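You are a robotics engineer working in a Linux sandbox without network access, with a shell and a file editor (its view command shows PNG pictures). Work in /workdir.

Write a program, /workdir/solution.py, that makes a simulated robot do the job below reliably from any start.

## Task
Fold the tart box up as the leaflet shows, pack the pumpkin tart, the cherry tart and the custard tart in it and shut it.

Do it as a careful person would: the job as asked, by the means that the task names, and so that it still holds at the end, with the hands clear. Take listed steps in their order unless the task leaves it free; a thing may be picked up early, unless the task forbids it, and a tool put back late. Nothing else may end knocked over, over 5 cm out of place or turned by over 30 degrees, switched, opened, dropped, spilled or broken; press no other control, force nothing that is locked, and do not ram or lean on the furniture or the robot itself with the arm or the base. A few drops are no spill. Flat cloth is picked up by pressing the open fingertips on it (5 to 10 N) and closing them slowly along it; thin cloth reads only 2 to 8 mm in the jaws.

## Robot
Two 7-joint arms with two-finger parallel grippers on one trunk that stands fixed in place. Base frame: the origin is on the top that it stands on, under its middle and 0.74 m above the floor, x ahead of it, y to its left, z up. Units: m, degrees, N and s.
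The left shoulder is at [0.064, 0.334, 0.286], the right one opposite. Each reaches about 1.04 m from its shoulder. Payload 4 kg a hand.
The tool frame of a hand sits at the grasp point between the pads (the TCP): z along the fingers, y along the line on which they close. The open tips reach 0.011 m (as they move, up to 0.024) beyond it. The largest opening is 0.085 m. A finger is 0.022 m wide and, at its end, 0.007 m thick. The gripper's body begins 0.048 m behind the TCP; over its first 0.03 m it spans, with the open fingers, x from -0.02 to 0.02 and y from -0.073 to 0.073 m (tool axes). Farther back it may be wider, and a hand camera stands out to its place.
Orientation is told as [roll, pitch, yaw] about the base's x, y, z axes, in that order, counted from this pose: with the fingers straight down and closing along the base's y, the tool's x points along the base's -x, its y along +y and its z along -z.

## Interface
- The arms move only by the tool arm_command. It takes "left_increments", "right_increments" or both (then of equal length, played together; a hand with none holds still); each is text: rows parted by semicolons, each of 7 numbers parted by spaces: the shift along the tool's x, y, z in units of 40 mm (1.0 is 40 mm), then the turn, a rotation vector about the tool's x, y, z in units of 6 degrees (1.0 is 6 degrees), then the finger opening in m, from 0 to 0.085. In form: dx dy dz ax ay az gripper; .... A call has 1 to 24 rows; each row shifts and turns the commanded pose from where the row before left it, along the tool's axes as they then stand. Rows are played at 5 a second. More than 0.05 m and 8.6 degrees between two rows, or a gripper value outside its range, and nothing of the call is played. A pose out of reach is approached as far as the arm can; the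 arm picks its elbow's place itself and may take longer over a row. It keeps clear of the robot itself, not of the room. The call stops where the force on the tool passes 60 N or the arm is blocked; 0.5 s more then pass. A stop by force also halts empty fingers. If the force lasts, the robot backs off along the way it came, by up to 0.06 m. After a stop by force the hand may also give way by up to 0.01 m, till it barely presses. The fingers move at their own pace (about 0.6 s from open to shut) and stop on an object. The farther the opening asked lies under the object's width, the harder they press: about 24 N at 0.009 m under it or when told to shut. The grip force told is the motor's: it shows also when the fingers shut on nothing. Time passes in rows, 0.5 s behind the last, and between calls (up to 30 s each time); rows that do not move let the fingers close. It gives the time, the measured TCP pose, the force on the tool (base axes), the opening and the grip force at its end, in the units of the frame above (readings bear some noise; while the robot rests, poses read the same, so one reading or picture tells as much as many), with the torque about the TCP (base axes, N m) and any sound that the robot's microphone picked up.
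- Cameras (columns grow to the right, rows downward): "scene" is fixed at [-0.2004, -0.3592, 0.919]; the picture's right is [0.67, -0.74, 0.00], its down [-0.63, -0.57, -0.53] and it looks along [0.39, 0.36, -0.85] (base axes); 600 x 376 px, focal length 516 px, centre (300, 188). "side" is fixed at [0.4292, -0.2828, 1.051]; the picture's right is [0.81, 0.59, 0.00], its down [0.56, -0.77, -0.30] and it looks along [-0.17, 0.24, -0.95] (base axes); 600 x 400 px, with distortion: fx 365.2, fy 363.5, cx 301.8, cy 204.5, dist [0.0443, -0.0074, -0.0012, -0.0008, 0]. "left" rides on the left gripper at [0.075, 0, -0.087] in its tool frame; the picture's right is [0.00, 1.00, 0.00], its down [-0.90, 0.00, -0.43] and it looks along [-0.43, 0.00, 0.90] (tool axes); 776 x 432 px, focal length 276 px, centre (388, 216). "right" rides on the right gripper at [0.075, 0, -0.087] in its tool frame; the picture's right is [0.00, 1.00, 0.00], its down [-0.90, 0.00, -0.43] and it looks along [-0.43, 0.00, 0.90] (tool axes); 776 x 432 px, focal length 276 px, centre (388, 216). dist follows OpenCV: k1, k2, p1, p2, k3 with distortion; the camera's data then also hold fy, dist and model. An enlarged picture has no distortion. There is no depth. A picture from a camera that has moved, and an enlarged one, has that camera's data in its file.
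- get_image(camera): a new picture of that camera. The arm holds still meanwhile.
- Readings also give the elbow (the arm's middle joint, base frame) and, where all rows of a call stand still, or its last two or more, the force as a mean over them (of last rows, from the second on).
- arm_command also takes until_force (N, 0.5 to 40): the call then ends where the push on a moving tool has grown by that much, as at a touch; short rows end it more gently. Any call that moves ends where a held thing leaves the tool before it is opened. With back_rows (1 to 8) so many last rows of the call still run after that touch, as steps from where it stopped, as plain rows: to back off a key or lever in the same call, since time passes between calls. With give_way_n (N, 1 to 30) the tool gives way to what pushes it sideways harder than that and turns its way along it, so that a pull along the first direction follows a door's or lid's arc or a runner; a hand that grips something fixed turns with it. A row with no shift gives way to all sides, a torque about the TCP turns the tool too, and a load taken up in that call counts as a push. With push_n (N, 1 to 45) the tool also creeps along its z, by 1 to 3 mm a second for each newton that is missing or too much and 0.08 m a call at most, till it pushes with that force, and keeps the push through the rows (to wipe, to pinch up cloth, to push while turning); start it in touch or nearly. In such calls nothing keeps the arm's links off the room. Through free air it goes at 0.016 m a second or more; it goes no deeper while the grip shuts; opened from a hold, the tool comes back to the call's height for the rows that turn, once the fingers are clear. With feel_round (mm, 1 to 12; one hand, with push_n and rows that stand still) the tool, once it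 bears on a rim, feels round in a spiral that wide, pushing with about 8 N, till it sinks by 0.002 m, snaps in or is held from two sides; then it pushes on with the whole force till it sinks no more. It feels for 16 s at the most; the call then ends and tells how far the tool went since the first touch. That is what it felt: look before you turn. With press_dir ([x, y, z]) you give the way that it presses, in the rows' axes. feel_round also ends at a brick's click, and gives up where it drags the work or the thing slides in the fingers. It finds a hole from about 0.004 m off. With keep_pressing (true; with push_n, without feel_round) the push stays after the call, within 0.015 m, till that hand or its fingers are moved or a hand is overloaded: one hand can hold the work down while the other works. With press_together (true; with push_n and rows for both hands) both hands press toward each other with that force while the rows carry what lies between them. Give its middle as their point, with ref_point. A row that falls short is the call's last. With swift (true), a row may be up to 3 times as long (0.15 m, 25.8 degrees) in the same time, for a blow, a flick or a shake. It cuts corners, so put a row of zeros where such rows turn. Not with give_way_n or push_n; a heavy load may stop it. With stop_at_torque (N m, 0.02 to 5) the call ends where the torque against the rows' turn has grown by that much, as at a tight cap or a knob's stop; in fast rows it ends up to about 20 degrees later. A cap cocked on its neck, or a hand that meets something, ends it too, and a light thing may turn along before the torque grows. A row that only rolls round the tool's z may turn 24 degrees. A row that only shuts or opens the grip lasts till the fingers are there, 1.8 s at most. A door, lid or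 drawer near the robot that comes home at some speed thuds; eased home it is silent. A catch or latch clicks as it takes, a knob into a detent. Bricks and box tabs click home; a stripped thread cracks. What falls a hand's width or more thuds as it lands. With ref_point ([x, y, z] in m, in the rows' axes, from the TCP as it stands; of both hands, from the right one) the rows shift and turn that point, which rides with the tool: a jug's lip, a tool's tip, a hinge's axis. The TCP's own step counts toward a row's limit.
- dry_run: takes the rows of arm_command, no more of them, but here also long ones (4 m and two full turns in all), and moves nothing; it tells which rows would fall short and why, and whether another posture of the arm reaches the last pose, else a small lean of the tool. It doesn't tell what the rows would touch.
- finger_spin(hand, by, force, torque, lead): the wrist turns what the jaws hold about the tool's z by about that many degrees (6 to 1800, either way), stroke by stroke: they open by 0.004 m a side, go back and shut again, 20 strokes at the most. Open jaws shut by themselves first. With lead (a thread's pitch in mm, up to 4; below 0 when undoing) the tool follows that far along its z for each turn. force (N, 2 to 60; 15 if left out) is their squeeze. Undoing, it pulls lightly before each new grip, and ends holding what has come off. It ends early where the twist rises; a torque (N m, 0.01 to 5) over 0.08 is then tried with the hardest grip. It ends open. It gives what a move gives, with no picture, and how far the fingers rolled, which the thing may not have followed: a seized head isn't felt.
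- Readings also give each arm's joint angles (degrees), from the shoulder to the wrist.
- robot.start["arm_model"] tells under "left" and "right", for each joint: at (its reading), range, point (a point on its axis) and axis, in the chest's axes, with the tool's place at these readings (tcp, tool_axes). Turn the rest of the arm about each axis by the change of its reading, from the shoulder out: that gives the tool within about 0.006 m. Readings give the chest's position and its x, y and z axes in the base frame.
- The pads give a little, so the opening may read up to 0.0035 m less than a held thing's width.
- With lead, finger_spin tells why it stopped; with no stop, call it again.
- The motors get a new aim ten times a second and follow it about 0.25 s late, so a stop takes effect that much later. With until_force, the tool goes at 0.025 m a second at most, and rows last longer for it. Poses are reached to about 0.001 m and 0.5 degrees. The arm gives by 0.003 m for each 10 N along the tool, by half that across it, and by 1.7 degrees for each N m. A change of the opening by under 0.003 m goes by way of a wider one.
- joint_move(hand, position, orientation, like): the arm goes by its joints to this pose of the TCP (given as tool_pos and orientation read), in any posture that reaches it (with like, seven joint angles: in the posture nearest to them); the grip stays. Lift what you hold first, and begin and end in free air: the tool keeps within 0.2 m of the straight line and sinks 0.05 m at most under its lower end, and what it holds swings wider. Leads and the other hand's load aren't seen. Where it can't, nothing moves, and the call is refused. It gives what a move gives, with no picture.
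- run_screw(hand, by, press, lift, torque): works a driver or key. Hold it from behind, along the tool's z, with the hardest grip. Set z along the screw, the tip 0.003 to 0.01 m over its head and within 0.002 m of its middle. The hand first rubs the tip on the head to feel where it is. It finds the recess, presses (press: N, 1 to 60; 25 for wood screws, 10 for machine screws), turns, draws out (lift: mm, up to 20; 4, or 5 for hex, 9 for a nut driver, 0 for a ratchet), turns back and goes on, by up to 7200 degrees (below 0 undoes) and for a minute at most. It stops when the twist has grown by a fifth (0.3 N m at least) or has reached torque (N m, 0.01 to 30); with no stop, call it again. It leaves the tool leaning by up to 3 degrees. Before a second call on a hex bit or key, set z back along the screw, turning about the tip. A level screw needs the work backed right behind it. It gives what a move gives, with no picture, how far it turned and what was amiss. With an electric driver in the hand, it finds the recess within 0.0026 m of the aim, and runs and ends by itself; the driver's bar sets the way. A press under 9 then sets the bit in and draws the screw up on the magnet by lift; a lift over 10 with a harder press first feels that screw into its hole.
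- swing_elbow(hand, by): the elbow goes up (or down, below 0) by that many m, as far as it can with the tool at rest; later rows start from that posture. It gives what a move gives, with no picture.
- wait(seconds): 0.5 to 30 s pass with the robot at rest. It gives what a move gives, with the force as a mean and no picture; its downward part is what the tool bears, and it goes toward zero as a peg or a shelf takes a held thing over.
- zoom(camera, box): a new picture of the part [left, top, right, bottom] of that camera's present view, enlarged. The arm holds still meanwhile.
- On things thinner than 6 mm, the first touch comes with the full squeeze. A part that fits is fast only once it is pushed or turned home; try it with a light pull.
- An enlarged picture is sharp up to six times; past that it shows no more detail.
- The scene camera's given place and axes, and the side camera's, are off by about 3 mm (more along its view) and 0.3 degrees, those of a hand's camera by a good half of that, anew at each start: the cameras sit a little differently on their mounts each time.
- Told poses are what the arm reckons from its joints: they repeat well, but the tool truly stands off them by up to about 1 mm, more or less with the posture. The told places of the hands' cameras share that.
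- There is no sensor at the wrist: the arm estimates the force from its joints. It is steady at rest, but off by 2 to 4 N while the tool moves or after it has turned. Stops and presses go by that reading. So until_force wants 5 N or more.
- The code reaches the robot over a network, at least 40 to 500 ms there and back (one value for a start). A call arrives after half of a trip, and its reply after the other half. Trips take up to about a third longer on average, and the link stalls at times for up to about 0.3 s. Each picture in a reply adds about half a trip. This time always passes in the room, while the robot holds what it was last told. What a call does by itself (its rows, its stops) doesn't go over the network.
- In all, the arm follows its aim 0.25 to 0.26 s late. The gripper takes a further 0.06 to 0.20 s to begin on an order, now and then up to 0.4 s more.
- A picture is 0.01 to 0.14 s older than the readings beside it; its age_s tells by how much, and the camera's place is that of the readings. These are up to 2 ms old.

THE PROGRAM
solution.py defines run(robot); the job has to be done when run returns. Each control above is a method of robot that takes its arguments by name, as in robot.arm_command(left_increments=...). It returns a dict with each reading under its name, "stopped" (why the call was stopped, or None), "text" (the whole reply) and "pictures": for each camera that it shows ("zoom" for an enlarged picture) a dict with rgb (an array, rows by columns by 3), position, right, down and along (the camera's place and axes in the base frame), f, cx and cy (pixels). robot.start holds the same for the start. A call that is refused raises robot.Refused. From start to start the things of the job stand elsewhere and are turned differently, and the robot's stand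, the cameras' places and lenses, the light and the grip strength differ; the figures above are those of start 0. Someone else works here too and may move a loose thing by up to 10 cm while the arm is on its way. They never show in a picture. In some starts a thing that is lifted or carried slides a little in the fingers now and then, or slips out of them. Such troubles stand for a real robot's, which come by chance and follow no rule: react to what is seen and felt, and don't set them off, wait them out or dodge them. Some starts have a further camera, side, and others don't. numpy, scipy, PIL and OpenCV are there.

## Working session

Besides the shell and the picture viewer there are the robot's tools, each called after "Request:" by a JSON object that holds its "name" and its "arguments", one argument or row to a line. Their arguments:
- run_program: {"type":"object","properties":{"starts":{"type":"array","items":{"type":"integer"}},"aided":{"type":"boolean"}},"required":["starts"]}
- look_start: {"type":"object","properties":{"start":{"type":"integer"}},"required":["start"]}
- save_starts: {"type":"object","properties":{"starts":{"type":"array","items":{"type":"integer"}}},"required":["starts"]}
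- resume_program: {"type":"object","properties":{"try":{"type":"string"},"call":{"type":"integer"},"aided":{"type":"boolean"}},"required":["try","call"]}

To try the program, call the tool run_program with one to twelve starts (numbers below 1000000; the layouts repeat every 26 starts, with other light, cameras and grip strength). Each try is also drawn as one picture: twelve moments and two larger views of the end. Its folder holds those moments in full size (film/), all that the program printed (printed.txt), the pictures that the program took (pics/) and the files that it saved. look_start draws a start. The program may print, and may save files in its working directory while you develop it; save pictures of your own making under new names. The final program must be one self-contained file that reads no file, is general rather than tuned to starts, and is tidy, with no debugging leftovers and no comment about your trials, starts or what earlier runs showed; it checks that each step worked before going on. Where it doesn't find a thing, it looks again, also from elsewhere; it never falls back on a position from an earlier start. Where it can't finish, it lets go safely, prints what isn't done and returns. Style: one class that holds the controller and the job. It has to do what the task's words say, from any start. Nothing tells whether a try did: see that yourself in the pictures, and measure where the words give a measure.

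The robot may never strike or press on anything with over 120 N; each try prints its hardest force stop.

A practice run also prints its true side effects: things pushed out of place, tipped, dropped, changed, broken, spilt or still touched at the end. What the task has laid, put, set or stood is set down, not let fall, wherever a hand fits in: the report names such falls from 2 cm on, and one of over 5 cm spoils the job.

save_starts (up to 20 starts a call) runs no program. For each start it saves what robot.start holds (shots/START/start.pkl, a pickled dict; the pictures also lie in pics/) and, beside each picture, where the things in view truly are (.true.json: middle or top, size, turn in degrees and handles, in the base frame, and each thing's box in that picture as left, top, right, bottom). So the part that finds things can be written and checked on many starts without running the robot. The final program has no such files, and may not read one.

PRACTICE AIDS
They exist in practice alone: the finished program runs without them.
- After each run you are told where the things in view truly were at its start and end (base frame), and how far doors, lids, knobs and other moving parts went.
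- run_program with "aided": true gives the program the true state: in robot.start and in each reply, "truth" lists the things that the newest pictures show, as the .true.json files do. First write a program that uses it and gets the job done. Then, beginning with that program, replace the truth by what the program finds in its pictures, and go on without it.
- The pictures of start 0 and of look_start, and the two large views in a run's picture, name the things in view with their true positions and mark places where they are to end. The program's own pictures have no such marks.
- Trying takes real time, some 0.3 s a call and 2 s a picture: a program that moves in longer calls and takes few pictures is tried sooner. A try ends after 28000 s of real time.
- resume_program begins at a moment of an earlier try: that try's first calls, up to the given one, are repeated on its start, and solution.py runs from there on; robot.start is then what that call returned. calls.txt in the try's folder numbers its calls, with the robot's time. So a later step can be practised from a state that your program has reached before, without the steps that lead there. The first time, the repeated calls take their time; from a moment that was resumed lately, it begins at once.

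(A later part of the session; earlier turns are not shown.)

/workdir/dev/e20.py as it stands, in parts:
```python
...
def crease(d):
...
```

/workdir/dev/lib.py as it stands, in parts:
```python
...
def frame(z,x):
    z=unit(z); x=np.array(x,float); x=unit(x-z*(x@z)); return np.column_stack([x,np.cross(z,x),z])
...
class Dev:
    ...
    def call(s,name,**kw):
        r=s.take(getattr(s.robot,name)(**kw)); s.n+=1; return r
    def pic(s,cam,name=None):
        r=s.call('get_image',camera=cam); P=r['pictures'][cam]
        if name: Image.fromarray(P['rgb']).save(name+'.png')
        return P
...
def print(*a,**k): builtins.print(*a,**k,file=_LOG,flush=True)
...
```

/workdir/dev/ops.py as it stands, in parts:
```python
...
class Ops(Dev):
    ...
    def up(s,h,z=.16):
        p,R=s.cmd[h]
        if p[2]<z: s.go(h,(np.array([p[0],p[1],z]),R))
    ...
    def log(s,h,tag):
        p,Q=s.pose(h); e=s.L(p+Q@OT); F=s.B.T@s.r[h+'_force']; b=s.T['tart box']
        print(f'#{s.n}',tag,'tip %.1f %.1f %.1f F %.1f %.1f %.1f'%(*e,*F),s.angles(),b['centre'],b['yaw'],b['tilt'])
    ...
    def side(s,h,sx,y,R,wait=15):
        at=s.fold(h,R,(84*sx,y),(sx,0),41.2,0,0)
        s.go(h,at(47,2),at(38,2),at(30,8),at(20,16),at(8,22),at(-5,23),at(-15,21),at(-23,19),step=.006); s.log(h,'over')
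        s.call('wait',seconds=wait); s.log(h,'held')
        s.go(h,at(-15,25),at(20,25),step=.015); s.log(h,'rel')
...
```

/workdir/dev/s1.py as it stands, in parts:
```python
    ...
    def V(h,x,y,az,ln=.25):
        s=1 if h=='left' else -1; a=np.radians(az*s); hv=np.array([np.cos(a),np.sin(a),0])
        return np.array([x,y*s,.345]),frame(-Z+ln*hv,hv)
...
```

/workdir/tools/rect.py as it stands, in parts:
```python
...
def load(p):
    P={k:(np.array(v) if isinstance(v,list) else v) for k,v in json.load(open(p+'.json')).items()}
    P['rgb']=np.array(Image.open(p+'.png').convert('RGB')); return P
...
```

View /workdir/pics/m.png

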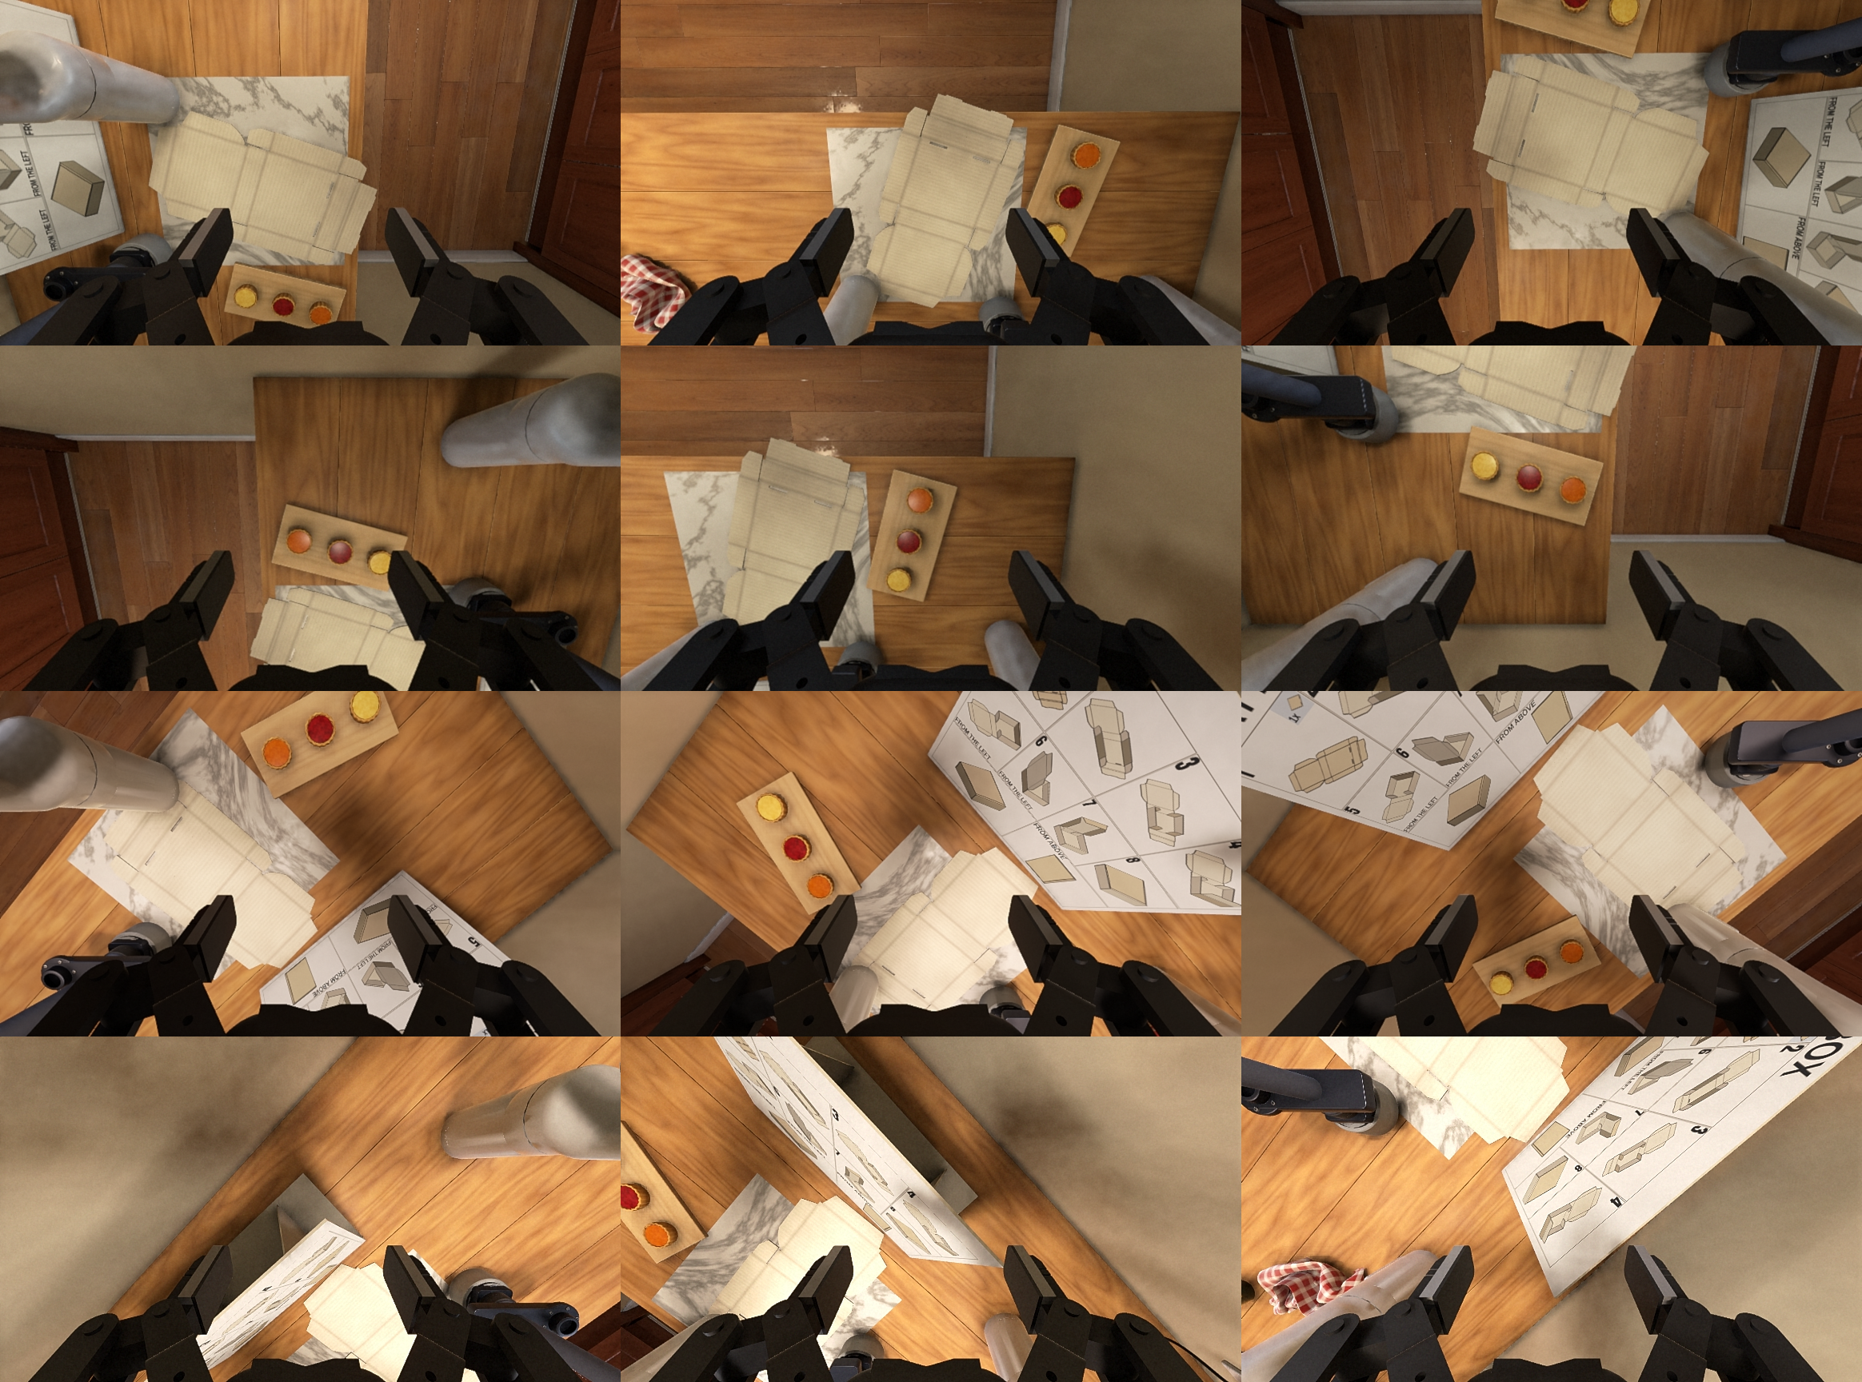

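```bash
cd /workdir; cat > tools/sweep.py <<'E'
import pickle,numpy as np,cv2,time,itertools,sys
from scipy import ndimage
from PIL import Image
sys.path.insert(0,'/workdir')
from scipy.spatial.transform import Rotation as Rot
R0=np.diag([-1.,1.,-1.])
CELL=3.; X0,Y0=-200.,-750.; NX,NY=320,500
def H(v,z):
    M=np.array([v['right'],v['down'],v['along']]); K=np.array([[v['f'],0,v['cx']-.5],[0,v['f'],v['cy']-.5],[0,0,1]])
    return K@M@np.column_stack([[0,CELL,0],[CELL,0,0],np.array([X0,Y0,z])-np.array(v['position'])*1000])
def own(v):
    m=np.ones(v['rgb'].shape[:2],np.uint8)
    for P in ([[0,432],[0,415],[130,330],[210,305],[255,252],[298,252],[298,320],[275,345],[290,395],[388,392],[388,432]],):
        P=np.array(P); cv2.fillPoly(m,[P],0); P[:,0]=776-P[:,0]; cv2.fillPoly(m,[P],0)
    return m
def maps(views):
    G=[np.log(cv2.GaussianBlur(v['rgb'].astype(np.float32).mean(2),(0,0),.9)+12) for v in views]; Ms=[own(v) for v in views]
    def layer(z):
        out=[]
        for v,g,m in zip(views,G,Ms):
            h=H(v,z); a=cv2.warpPerspective(g,h,(NY,NX),flags=cv2.INTER_LINEAR|cv2.WARP_INVERSE_MAP); k=cv2.warpPerspective(m,h,(NY,NX),flags=cv2.INTER_NEAREST|cv2.WARP_INVERSE_MAP)
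            k=cv2.erode(k,np.ones((7,7),np.uint8)).astype(np.float32)
            a=(a-cv2.GaussianBlur(a,(0,0),2.5)); a=a/np.sqrt(cv2.blur(a*a,(7,7))+.008**2)*k; out.append((a,k))
        S=sum(a for a,k in out); Q=sum(a*a for a,k in out); n=sum(k for a,k in out)
        num=cv2.blur(S*S-Q,(11,11)); den=cv2.blur(n*(n-1),(11,11))
        return num/(den+1.5)
    zs=[-740,-6,0,6,12]+list(range(25,280,8))
    return zs,np.array([layer(z) for z in zs])
if __name__=='__main__':
    rows=[]
    for s in (0,1,4,5,7,8,19,22,25):
        v=pickle.load(open(f'runs/045_start{s}/survey.pkl','rb'))['views'][2:6]
        t=time.time(); zs,V=maps(v); print(s,time.time()-t)
        tb=V[1:4].max(0); hi=V[5:].max(0)
        rgb=np.zeros((NX,NY,3)); n=np.zeros((NX,NY,1))+1e-3
        for w in v:
            k=cv2.warpPerspective(own(w),H(w,0),(NY,NX),flags=cv2.WARP_INVERSE_MAP)[...,None]; rgb+=k*cv2.warpPerspective(w['rgb'],H(w,0),(NY,NX),flags=cv2.WARP_INVERSE_MAP|1); n+=k
        o=np.dstack([np.clip((hi-.3)*(hi>tb+.1)*700,0,255),np.clip(tb*500,0,255),0*tb])
        rows.append(np.vstack([(rgb/n)[::-1,::-1],o[::-1,::-1]]).astype(np.uint8))
    rows.append(rows[0]*0)
    im=Image.fromarray(np.vstack([np.hstack(rows[:5]),np.hstack(rows[5:])])); im.resize((im.width*3//4,im.height*3//4)).save('pics/m.png')
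E
python3 tools/sweep.py
```

```text
0 0.4233214855194092
1 0.36865758895874023
4 0.36641740798950195
5 0.3533973693847656
7 0.3956010341644287
8 0.3763449192047119
19 0.3440399169921875
22 0.36244845390319824
25 0.365602970123291
```

View /workdir/pics/m.png

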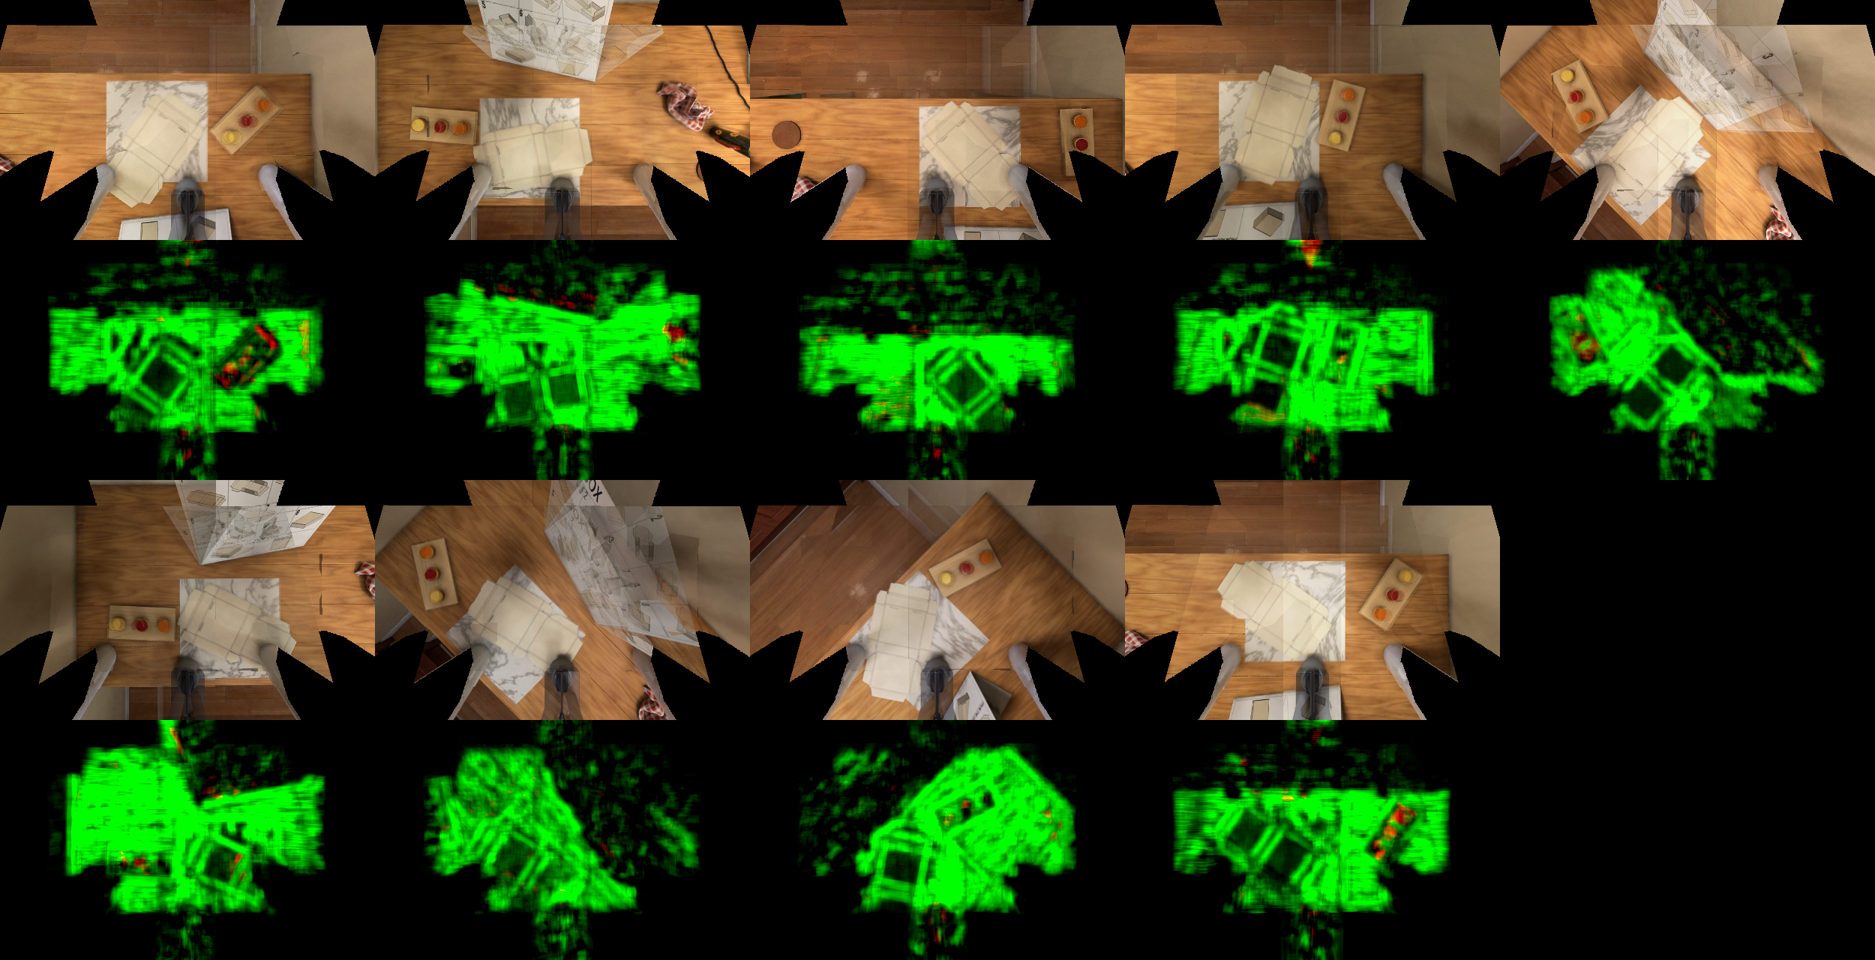

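View /workdir/pics/blank.png

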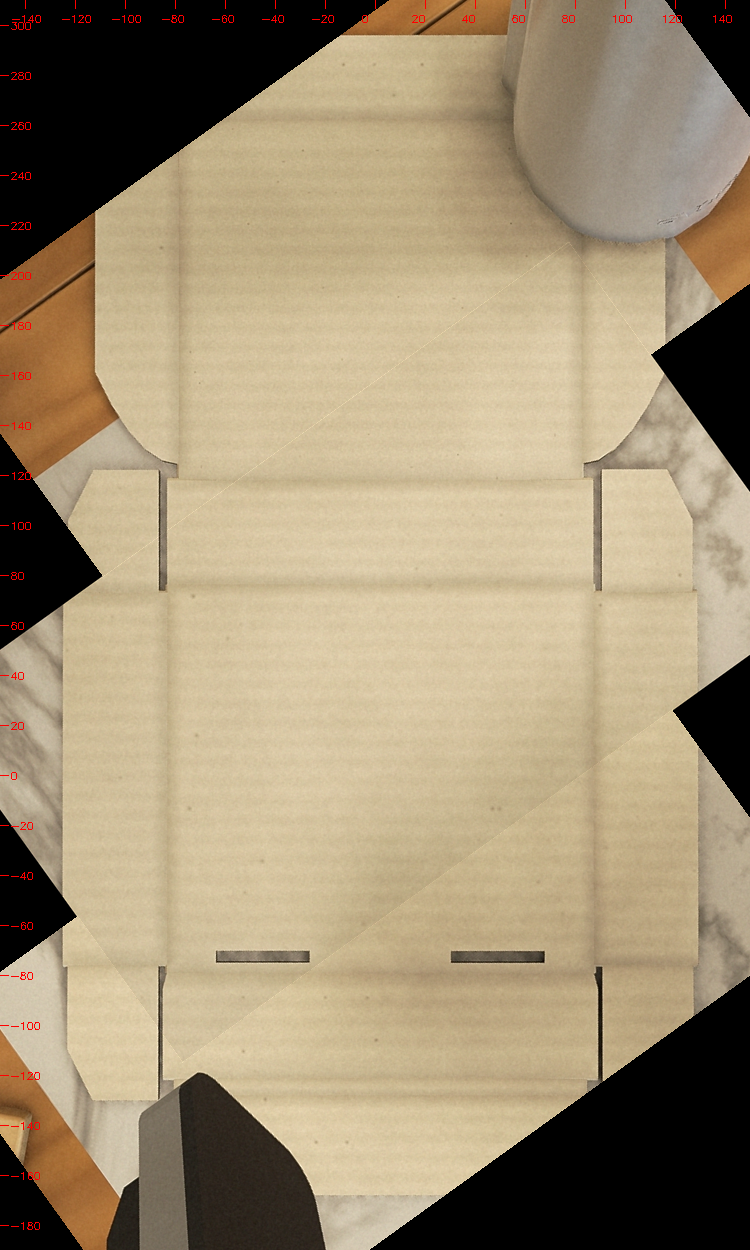

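```bash
cd /workdir; cat tools/geom.py | head -40; python3 - <<'E'
import pickle
T=pickle.load(open('runs/045_start25/survey.pkl','rb'))['T']
for n in ('lid flap','right lid wing','right back ear','right front ear','inner wall','wall top','front wall','lid','back wall','right side'): print(n,{k:v for k,v in T[n].items() if k in('size','pivot','axis','hinge','handles')})
print(T['lid'])
E
```

```text
import json,pickle,glob,numpy as np,collections
acc=collections.defaultdict(list)
for s in range(26):
    T={}
    for f in glob.glob(f'shots/{s}/pics/*.true.json'):
        for t in json.load(open(f))['things']: T[t['name']]=t
    b=T['tart box']; c=np.array(b['centre'][:2])
    # refine yaw
    a=np.radians(b['yaw'])
    if 'tart box left side' in T and 'tart box right side' in T:
        d=np.array(T['tart box right side']['centre'][:2])-T['tart box left side']['centre'][:2]; a=np.arctan2(d[1],d[0])
    R=np.array([[np.cos(a),np.sin(a)],[-np.sin(a),np.cos(a)]])
    for n,t in T.items():
        if not n.startswith('tart box') or 'leaflet' in n: continue
        for k in ('centre','pivot','top'):
            if k in t: acc[n,k].append(R@(np.array(t[k][:2])-c))
        if 'handles' in t: acc[n,'h'].append(R@(np.array(t['handles'][0][:2])-c))
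    if 'tart box leaflet' in T: print(s,'leaflet',T['tart box leaflet']['centre'],T['tart box leaflet']['yaw'])
for k in sorted(acc): print(k,np.round(np.mean(acc[k],0)*1000,1),np.round(np.std(acc[k],0)*1000,1),len(acc[k]))
lid flap {'handles': [[0.37, 0.338, 0.002]], 'axis': [0.83, -0.56, 0.0], 'pivot': [0.356, 0.317, 0.002]}
right lid wing {'handles': [[0.408, 0.209, 0.002]], 'axis': [-0.56, -0.83, 0.0], 'pivot': [0.381, 0.214, 0.002]}
right back ear {'handles': [[0.356, 0.139, 0.002]], 'axis': [0.83, -0.56, 0.0], 'pivot': [0.337, 0.103, 0.002]}
right front ear {'handles': [[0.225, -0.053, 0.002]], 'axis': [-0.83, 0.56, 0.0], 'pivot': [0.255, -0.018, 0.002]}
inner wall {'handles': [[0.121, -0.028, 0.002]], 'axis': [-0.83, 0.56, 0.0], 'pivot': [0.139, -0.001, 0.002]}
wall top {'axis': [-0.83, 0.56, 0.0], 'pivot': [0.143, 0.004, 0.002]}
front wall {'axis': [-0.83, 0.56, 0.0], 'pivot': [0.166, 0.038, 0.002]}
lid {'axis': [0.83, -0.56, 0.0], 'pivot': [0.275, 0.199, 0.002]}
back wall {'axis': [0.83, -0.56, 0.0], 'pivot': [0.252, 0.165, 0.002]}
right side {'axis': [-0.56, -0.83, 0.0], 'pivot': [0.279, 0.054, 0.002]}
{'name': 'tart box lid', 'centre': [0.316, 0.258, 0.002], 'moves': 'turns', 'axis': [0.83, -0.56, 0.0], 'pivot': [0.275, 0.199, 0.002], 'now': 0.0, 'shut_open': [90.0, 0.0], 'at': 26.8}
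```

```bash
cd /workdir; cat > src/a_head.py <<'E'
"""Folds the tart box, packs the pumpkin, cherry and custard tarts in it and shuts it.

Lengths are in mm and angles in degrees; metres appear only in the robot's own calls.
The box frame lies under the middle of the box's floor: X points to a side wall, Y to
the lid, Z up. A box pose is (x, y, yaw) in the robot's base frame.
"""
import itertools
from collections import namedtuple

import cv2
import numpy as np
from scipy import ndimage, sparse
from scipy.sparse import csgraph
from scipy.spatial.transform import Rotation

HANDS = ('left', 'right')
OTHER = {'left': 'right', 'right': 'left'}
UP = np.array([0.0, 0.0, 1.0])

# ---------------------------------------------------------------- the robot
FINGERS_DOWN = np.diag([-1.0, 1.0, -1.0])
UPPER_ARM, FOREARM, WRIST = 421.0, 314.0, 309.0
TABLE_HEIGHT = 740.0
MAST = ((0, 0, 0), (0, 0, 60), 44), ((35, 0, 80), (-60, 0, 150), 40), ((-25, 0, 120), (-110, 0, 800), 32)

# ---------------------------------------------------------------- the things
CARD = 3.0
TART_RADIUS, TART_HEIGHT, TART_PITCH = 26.5, 18.0, 86.0
BOARD = (260.0, 130.0, 10.0)
TARTS = ('pumpkin', 'cherry', 'custard')


def mirrored(name, parent, corners):
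    """A panel on the +X side and its twin on the -X side."""
    return {(name, s): (parent if isinstance(parent, str) else (parent[0], s), [(s * x, y) for x, y in corners])
            for s in (1, -1)}


# Each panel: its parent and its outline in the flat blank, beginning with its crease.
PANELS = {
    'floor': (None, [(-84, -76.5), (84, -76.5), (84, 76.5), (-84, 76.5)]),
    **mirrored('side', 'floor', [(84, 73.4), (84, -73.4), (125.2, -73.4), (125.2, 73.4)]),
    **mirrored('front ear', ('side',), [(123.3, -73.4), (87.2, -73.4), (87.2, -126.5), (113.3, -126.5),
                                        (123.3, -106.5)]),
    **mirrored('back ear', ('side',), [(123.3, 73.4), (87.2, 73.4), (87.2, 121.5), (113.3, 121.5), (123.3, 101.5)]),
    'front': ('floor', [(-85.5, -76.5), (85.5, -76.5), (85.5, -117.8), (-85.5, -117.8)]),
    'rim': ('front', [(-81.5, -117.8), (81.5, -117.8), (81.5, -124.5), (-81.5, -124.5)]),
    'inner': ('rim', [(-81.5, -124.5), (81.5, -124.5), (81.5, -164), (-81.5, -164)]),
    'back': ('floor', [(-84, 76.5), (84, 76.5), (84, 117.4), (-84, 117.4)]),
    'lid': ('back', [(-79.6, 117.4), (79.6, 117.4), (79.6, 260.3), (-79.6, 260.3)]),
    **mirrored('wing', 'lid', [(79.6, 257), (79.6, 124), (88, 126), (100, 138.5), (112.3, 160), (112.3, 240),
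                               (102, 257)]),
    'flap': ('lid', [(-77, 260.3), (77, 260.3), (77, 280), (62, 293), (-62, 293), (-77, 280)]),
}
CREASES = [name for name in PANELS if name != 'floor']
SLOTS = [[(s * 28, -72), (s * 65, -72), (s * 65, -67.5), (s * 28, -67.5)] for s in (1, -1)]
TABS = (28, 65)

# The map of the table top: its corner in the base frame, its cell and its shape.
MAP_CORNER, MAP_CELL, MAP_SHAPE = np.array([-240.0, -780.0]), 3.0, (340, 520)

# A hand's place: the TCP, the tool's axes as columns, and the finger opening.
Place = namedtuple('Place', 'point axes grip')
# A picture: colours, where the robot hides nothing, and the camera's data.
View = namedtuple('View', 'hand colour clear origin axes focal centre')


class Trouble(Exception):
    """A step did not come off."""


def unit(v):
    v = np.asarray(v, float)
    return v / np.maximum(np.linalg.norm(v, axis=-1, keepdims=True), 1e-9)


def wrap(angle):
    return (np.asarray(angle) + 180.0) % 360.0 - 180.0


def heading(angle):
    """The level unit vector at this angle."""
    a = np.radians(angle)
    return np.stack([np.cos(a), np.sin(a), np.zeros_like(a)], -1)


def bearing(v):
    return np.degrees(np.arctan2(v[..., 1], v[..., 0]))


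def turn(axis, angle):
    return Rotation.from_rotvec(np.multiply.outer(np.radians(angle), axis)).as_matrix()


def placed(points, pose):
    """Box-frame points in the base frame; with many poses, one set for each."""
    pose = np.asarray(pose, float)
    shift = pose * (1, 1, 0)
    return np.asarray(points, float) @ np.swapaxes(turn(UP, pose[..., 2]), -1, -2) + (
        shift[..., None, :] if pose.ndim > 1 else shift)


def in_box(points, pose):
    """Base-frame points in the box frame."""
    return (np.asarray(points, float) - pose * np.array([1, 1, 0])) @ turn(UP, pose[2])


def along_outline(corners, step):
    """Points along a convex outline, and the outward normal at each."""
    corners = np.array([(x, y, 0.0) for x, y in corners])
    points, normals = [], []
    for a, b in zip(corners, np.roll(corners, -1, 0)):
        count = max(1, int(round(np.linalg.norm(b - a) / step)))
        normal = unit(np.cross(b - a, UP))
        normal *= np.sign(normal @ (a - corners.mean(0)))
        points += [a + (b - a) * (i + 0.5) / count for i in range(count)]
        normals += [normal] * count
    return np.array(points), np.array(normals)


def outside_by(corners, points):
    """How far points lie outside a convex outline (below 0: inside)."""
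    middles, normals = along_outline(corners, 1e6)
    return (points[..., :2] @ normals[:, :2].T - (middles * normals).sum(1)).max(-1)


def segment_gap(a, b, c, d):
    """The least distance between the segments ab and cd."""
    u, v, w = b - a, d - c, a - c
    uu, uv, vv, uw, vw = ((p * q).sum(-1) for p, q in ((u, u), (u, v), (v, v), (u, w), (v, w)))
    s = np.clip((uv * vw - vv * uw) / np.maximum(uu * vv - uv * uv, 1e-6), 0, 1)
    t = np.clip((uv * s + vw) / np.maximum(vv, 1e-6), 0, 1)
    s = np.clip((uv * t - uw) / np.maximum(uu, 1e-6), 0, 1)
    return np.linalg.norm(w + s[..., None] * u - t[..., None] * v, axis=-1)


def tip_length(grip):
    """How far the fingertips reach beyond the TCP at this opening."""
    return np.sqrt(57.05 ** 2 - (grip / 2 - 5) ** 2) - 32


def tips_at(x, y, z, facing, lean=(0, 0), grip=0.0):
    """Fingertips at a point, the camera toward `facing`, the wrist shifted by the slope `lean`."""
    down = unit([-lean[0], -lean[1], -1])
    ahead = heading(facing)
    ahead = unit(ahead - down * (ahead @ down))
    axes = np.column_stack([ahead, np.cross(down, ahead), down])
    return Place(np.array([x, y, z], float) - down * tip_length(grip), axes, grip)


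def fingertips(place):
    return place.point + place.axes[:, 2] * tip_length(place.grip)


def raised(place, by):
    return place._replace(point=place.point + UP * by)


def panel_frames(folds):
    """For each panel the turn and shift that take it from the flat blank to its place."""
    frames = {'floor': (np.eye(3), np.zeros(3))}
    for name in CREASES:
        pivot, axis = CREASE_LINES[name]
        spin, shift = frames[PANELS[name][0]]
        fold = turn(axis, folds[name])
        frames[name] = (spin @ fold, shift + spin @ (pivot - fold @ pivot))
    return frames


def crease_line(name):
    middles, normals = along_outline(PANELS[name][1], 1e6)
    return middles[0] + UP * CARD / 2, np.cross(-normals[0], UP)


CREASE_LINES = {name: crease_line(name) for name in CREASES}


def edge_samples():
    """Points on the panels' edges: panel, point, outward normal, and the crease there (-1: a cut edge)."""
    names, rows = list(PANELS), []
    for index, (name, (parent, corners)) in enumerate(PANELS.items()):
        for point, normal in zip(*along_outline(corners, 5.0)):
            beyond = [other for other in names if outside_by(PANELS[other][1], point + 0.7 * normal) < 0]
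            if name == 'inner' and normal[1] < -0.9 and TABS[0] - 3 < abs(point[0]) < TABS[1] + 3:
                continue
            if not beyond:
                rows.append((index, point, normal, -1))
            elif beyond[0] == parent or PANELS[beyond[0]][0] == name:
                rows.append((index, point, normal, CREASES.index(name if beyond[0] == parent else beyond[0])))
    for corners in SLOTS:
        rows += [(0, point, -normal, -1) for point, normal in zip(*along_outline(corners, 5.0))]
    return [np.array(column) for column in zip(*rows)]


EDGE_PANEL, EDGE_POINT, EDGE_NORMAL, EDGE_CREASE = edge_samples()


def lineage(name):
    return [] if name == 'floor' else [name] + lineage(PANELS[name][0])


# CARRIES[panel, crease]: the panel moves when this crease folds.
CARRIES = np.array([[crease in lineage(name) for crease in CREASES] for name in PANELS])


def card_points(folds, step=20.0, filled=False):
    """Points on the card in the box frame: along the panels' edges, or all over them."""
    frames, points = panel_frames(folds), []
    for name, (_, corners) in PANELS.items():
        flat = np.vstack([along_outline(corners, step)[0], [(x, y, 0) for x, y in corners]])
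        if filled:
            low, high = flat.min(0), flat.max(0)
            grid = np.array(list(itertools.product(np.arange(low[0], high[0], step), np.arange(low[1], high[1], step),
                                                   [0.0])))
            flat = np.vstack([flat, grid[outside_by(corners, grid) < -5]])
        points.append((flat + UP * CARD / 2) @ frames[name][0].T + frames[name][1])
    return np.vstack(points)


def lid_point(back, lid, along, inward=0.0):
    """(Y, Z) of a point `along` the lid from its crease and `inward` of its face."""
    a, b = np.radians([back, back + lid])
    return (76.5 + 40.9 * np.cos(a) + along * np.cos(b) - inward * np.sin(b),
            1.5 + 40.9 * np.sin(a) + along * np.sin(b) + inward * np.cos(b))


def hand_blocks(grip):
    """The gripper as blocks (low corner, high corner) in its tool frame; the last ones are its cameras."""
    half, tip = grip / 2, tip_length(grip)
    finger = [((-12, half - 1, tip - 38), (12, half + 9, tip + 1)),
              ((-15, half, tip - 52), (15, half + 15, tip - 6)),
              ((-20, half / 2, tip - 60), (20, half + 26, tip - 36)),
              ((-21, 0, -90), (21, 63 + half / 3, -46)),
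              ((-21, half / 2, -60), (21, 42 + half * 0.85, tip - 48))]
    twin = [((x0, -y1, z0), (x1, -y0, z1)) for (x0, y0, z0), (x1, y1, z1) in finger]
    return np.array(finger + twin + [((-58, -44, -170), (40, 44, -82)), ((30, -18, -120), (100, 18, -84)),
                                     ((28, -49, -164), (80, 49, -120))], float)


E
cat > src/d_see.py <<'E'
    # ================================================================ pictures

    def snap(self, hand):
        """A picture from a hand's camera, with the robot's own parts masked."""
        return self.to_view(hand, self.call('get_image', camera=hand)['pictures'][hand])

    def to_view(self, hand, picture):
        colour = cv2.cvtColor(np.asarray(picture['rgb'], np.float32) / 255, cv2.COLOR_RGB2Lab)
        view = View(hand, colour, None, np.array(picture['position']) * 1000,
                    np.array([picture['right'], picture['down'], picture['along']], float),
                    float(picture['f']), np.array([picture['cx'], picture['cy']]) - 0.5)
        return view._replace(clear=self.not_robot(view))

    def not_robot(self, view):
        """The mask of the pixels that show no part of the robot."""
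        rows, columns = view.colour.shape[:2]
        v, u = np.mgrid[1.5:rows:4, 1.5:columns:4]
        rays = unit(np.dstack([u - view.centre[0], v - view.centre[1], np.full_like(u, view.focal)]) @ view.axes)
        hidden = np.zeros(u.shape, bool)
        rods = [(np.array(a, float), np.array(b, float), radius) for a, b, radius in MAST]
        for hand in HANDS:
            place, shoulder = self.measured(hand), self.shoulder[hand]
            elbow, wrist = self.reading(hand, 'elbow') * 1000, place.point - place.axes[:, 2] * WRIST
            rods += [(shoulder * (1, 1, 0), shoulder, 50), (shoulder, elbow, 52), (elbow, wrist, 48)]
            blocks = hand_blocks(place.grip)
            if hand == view.hand:
                blocks = blocks[:-2]
            else:
                rods.append((wrist, place.point - place.axes[:, 2] * 140, 50))
            start, slope = (view.origin - place.point) @ place.axes, 1 / (rays @ place.axes + 1e-9)
            for low, high in blocks:
                one, two = (low - start) * slope, (high - start) * slope
                hidden |= np.maximum(np.minimum(one, two).max(-1), 0) < np.maximum(one, two).min(-1)
        for a, b, radius in rods:
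            hidden |= segment_gap(view.origin, view.origin + rays * 1500, a, b) < radius
        hidden = cv2.dilate(hidden.astype(np.uint8), np.ones((3, 3), np.uint8))
        return 1 - cv2.resize(hidden, (columns, rows), interpolation=cv2.INTER_NEAREST)

    def camera(self, view):
        """The camera's place and axes, corrected by what is known of its mounting error."""
        error = self.mount_error[6 * HANDS.index(view.hand):][:6]
        axes = Rotation.from_rotvec(np.radians(error[3:])).as_matrix() @ view.axes
        return view.origin - error[:3] @ axes, axes

    def project(self, view, points):
        origin, axes = self.camera(view)
        seen = (points - origin) @ axes.T
        return view.centre + view.focal * seen[..., :2] / np.maximum(seen[..., 2:], 1.0)

    @staticmethod
    def sample(image, pixels):
        """The image's values at sub-pixel places; zero outside it."""
        flat = np.clip(pixels, -9, 9999).reshape(len(pixels), -1, 2).astype(np.float32)
        values = cv2.remap(image, flat, None, cv2.INTER_LINEAR)
        return values.reshape(pixels.shape[:-1] + image.shape[2:])

    def from_above(self, view, image, height, corner=MAP_CORNER, cell=MAP_CELL, shape=MAP_SHAPE):
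        """An image of this view laid onto the level plane at this height, and where it is valid."""
        origin, axes = self.camera(view)
        lens = np.array([[view.focal, 0, view.centre[0]], [0, view.focal, view.centre[1]], [0, 0, 1]])
        plane = np.column_stack([[0, cell, 0], [cell, 0, 0], np.array([*corner, height]) - origin])
        warp = lens @ axes @ plane
        laid, valid = (cv2.warpPerspective(one, warp, shape[::-1], flags=cv2.INTER_LINEAR | cv2.WARP_INVERSE_MAP)
                       for one in (image, view.clear))
        in_front = np.add.outer(warp[2, 1] * np.arange(shape[0]), warp[2, 0] * np.arange(shape[1])) + warp[2, 2] > 30
        return laid, cv2.erode(valid * in_front, np.ones((3, 3), np.uint8)).astype(np.float32)

    # ================================================================ seeing the box

    def edges_in(self, view, pose, folds):
        """The card's edge samples that this view shows: index, base-frame point and outward normal."""
        frames = list(panel_frames(folds).values())
        spin, shift = (np.array([frame[i] for frame in frames]) for i in (0, 1))
        eye = in_box(self.camera(view)[0], pose)
        flat_eye = np.einsum('pji,pj->pi', spin, eye - shift)
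        inner_face = flat_eye[EDGE_PANEL, 2] > CARD / 2
        bend = np.array([folds[name] for name in CREASES] + [0.0])[EDGE_CREASE]
        corner = CARD / 2 * np.tan(np.radians(np.clip(bend, 0, 100)) / 2) * np.where(inner_face, -1, 0.7)
        flat = EDGE_POINT + EDGE_NORMAL * corner[:, None] + np.outer(inner_face, UP * CARD)
        points = np.einsum('nij,nj->ni', spin[EDGE_PANEL], flat) + shift[EDGE_PANEL]
        normals = np.einsum('nij,nj->ni', spin[EDGE_PANEL], EDGE_NORMAL)
        shown = ((EDGE_CREASE < 0) | (bend > 40)) & (np.abs(unit(flat_eye[EDGE_PANEL] - flat)[:, 2]) > 0.13)
        for index, (_, corners) in enumerate(PANELS.values()):
            target = (points - 2.5 * normals - shift[index]) @ spin[index]
            share = (CARD / 2 - flat_eye[index, 2]) / (target[:, 2] - flat_eye[index, 2] + 1e-9)
            crossing = flat_eye[index] + (target - flat_eye[index]) * share[:, None]
            shown &= (EDGE_PANEL == index) | (share < 0) | (share > 1) | (outside_by(corners, crossing) > 1.0)
        points, normals = placed(points, pose), normals @ turn(UP, pose[2]).T
        shown &= self.sample(view.clear, self.project(view, points)) > 0
        return np.flatnonzero(shown), points[shown], normals[shown]

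    def edge_profiles(self, view, points, normals, reach):
        """Across each edge: the image normal, pixels per mm, offsets, and how much each offset is a card's edge."""
        tangents = np.cross(normals, points - view.origin)
        pixels = self.project(view, points)
        outward = self.project(view, points + normals) - pixels
        scale = view.focal / ((points - view.origin) @ view.axes[2])
        return pixels, outward, scale, tangents
E
```

```text
(no output)
```

```bash
cd /workdir; ls runs/*/pics/*left.png runs/*/pics/*right.png | grep -v 045 | tail -20; ls runs/03[0-9]*/*.png runs/04[0-4]*/*.png | grep -v film | tr '\n' ' '; python3 -c "
from PIL import Image
import glob
print(Image.open('runs/044_start16/b.png').size)"
```

```text
runs/012_start16/pics/000_left.png
runs/012_start16/pics/000_right.png
runs/013_start16/pics/000_left.png
runs/013_start16/pics/000_right.png
runs/014_start16/pics/000_left.png
runs/014_start16/pics/000_right.png
runs/015_start16/pics/000_left.png
runs/015_start16/pics/000_right.png
runs/016_start16/pics/000_left.png
runs/016_start16/pics/000_right.png
runs/017_start16/pics/000_left.png
runs/017_start16/pics/000_right.png
runs/018_start16/pics/000_left.png
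runs/018_start16/pics/000_right.png
runs/020_start16/pics/000_left.png
runs/020_start16/pics/000_right.png
runs/021_start16/pics/000_left.png
runs/021_start16/pics/000_right.png
runs/022_start16/pics/000_left.png
runs/022_start16/pics/000_right.png
runs/032_start16/a.png runs/033_start16/a.png runs/033_start16/b.png runs/034_start16/a.png runs/034_start16/b.png runs/035_start16/a.png runs/035_start16/b.png runs/036_start16/b.png runs/036_start16/c.png runs/037_start16/a.png runs/037_start16/b.png runs/037_start16/c.png runs/038_start16/b.png runs/038_start16/c.png runs/039_start16/b.png runs/039_start16/c.png runs/042_start16/a.png runs/042_start16/b.png runs/042_start16/c.png runs/044_start16/b.png runs/044_start16/c.png (600, 376)
```

```bash
cd /workdir; python3 -c "
from PIL import Image
import numpy as np
f=['032_start16/a','035_start16/a','042_start16/a','044_start16/b','044_start16/c','037_start16/a']
I=[np.array(Image.open('runs/%s.png'%x).convert('RGB').resize((600,376))) for x in f]
Image.fromarray(np.vstack([np.hstack(I[:3]),np.hstack(I[3:])])).save('pics/m.png')"
```

```text
(no output)
```

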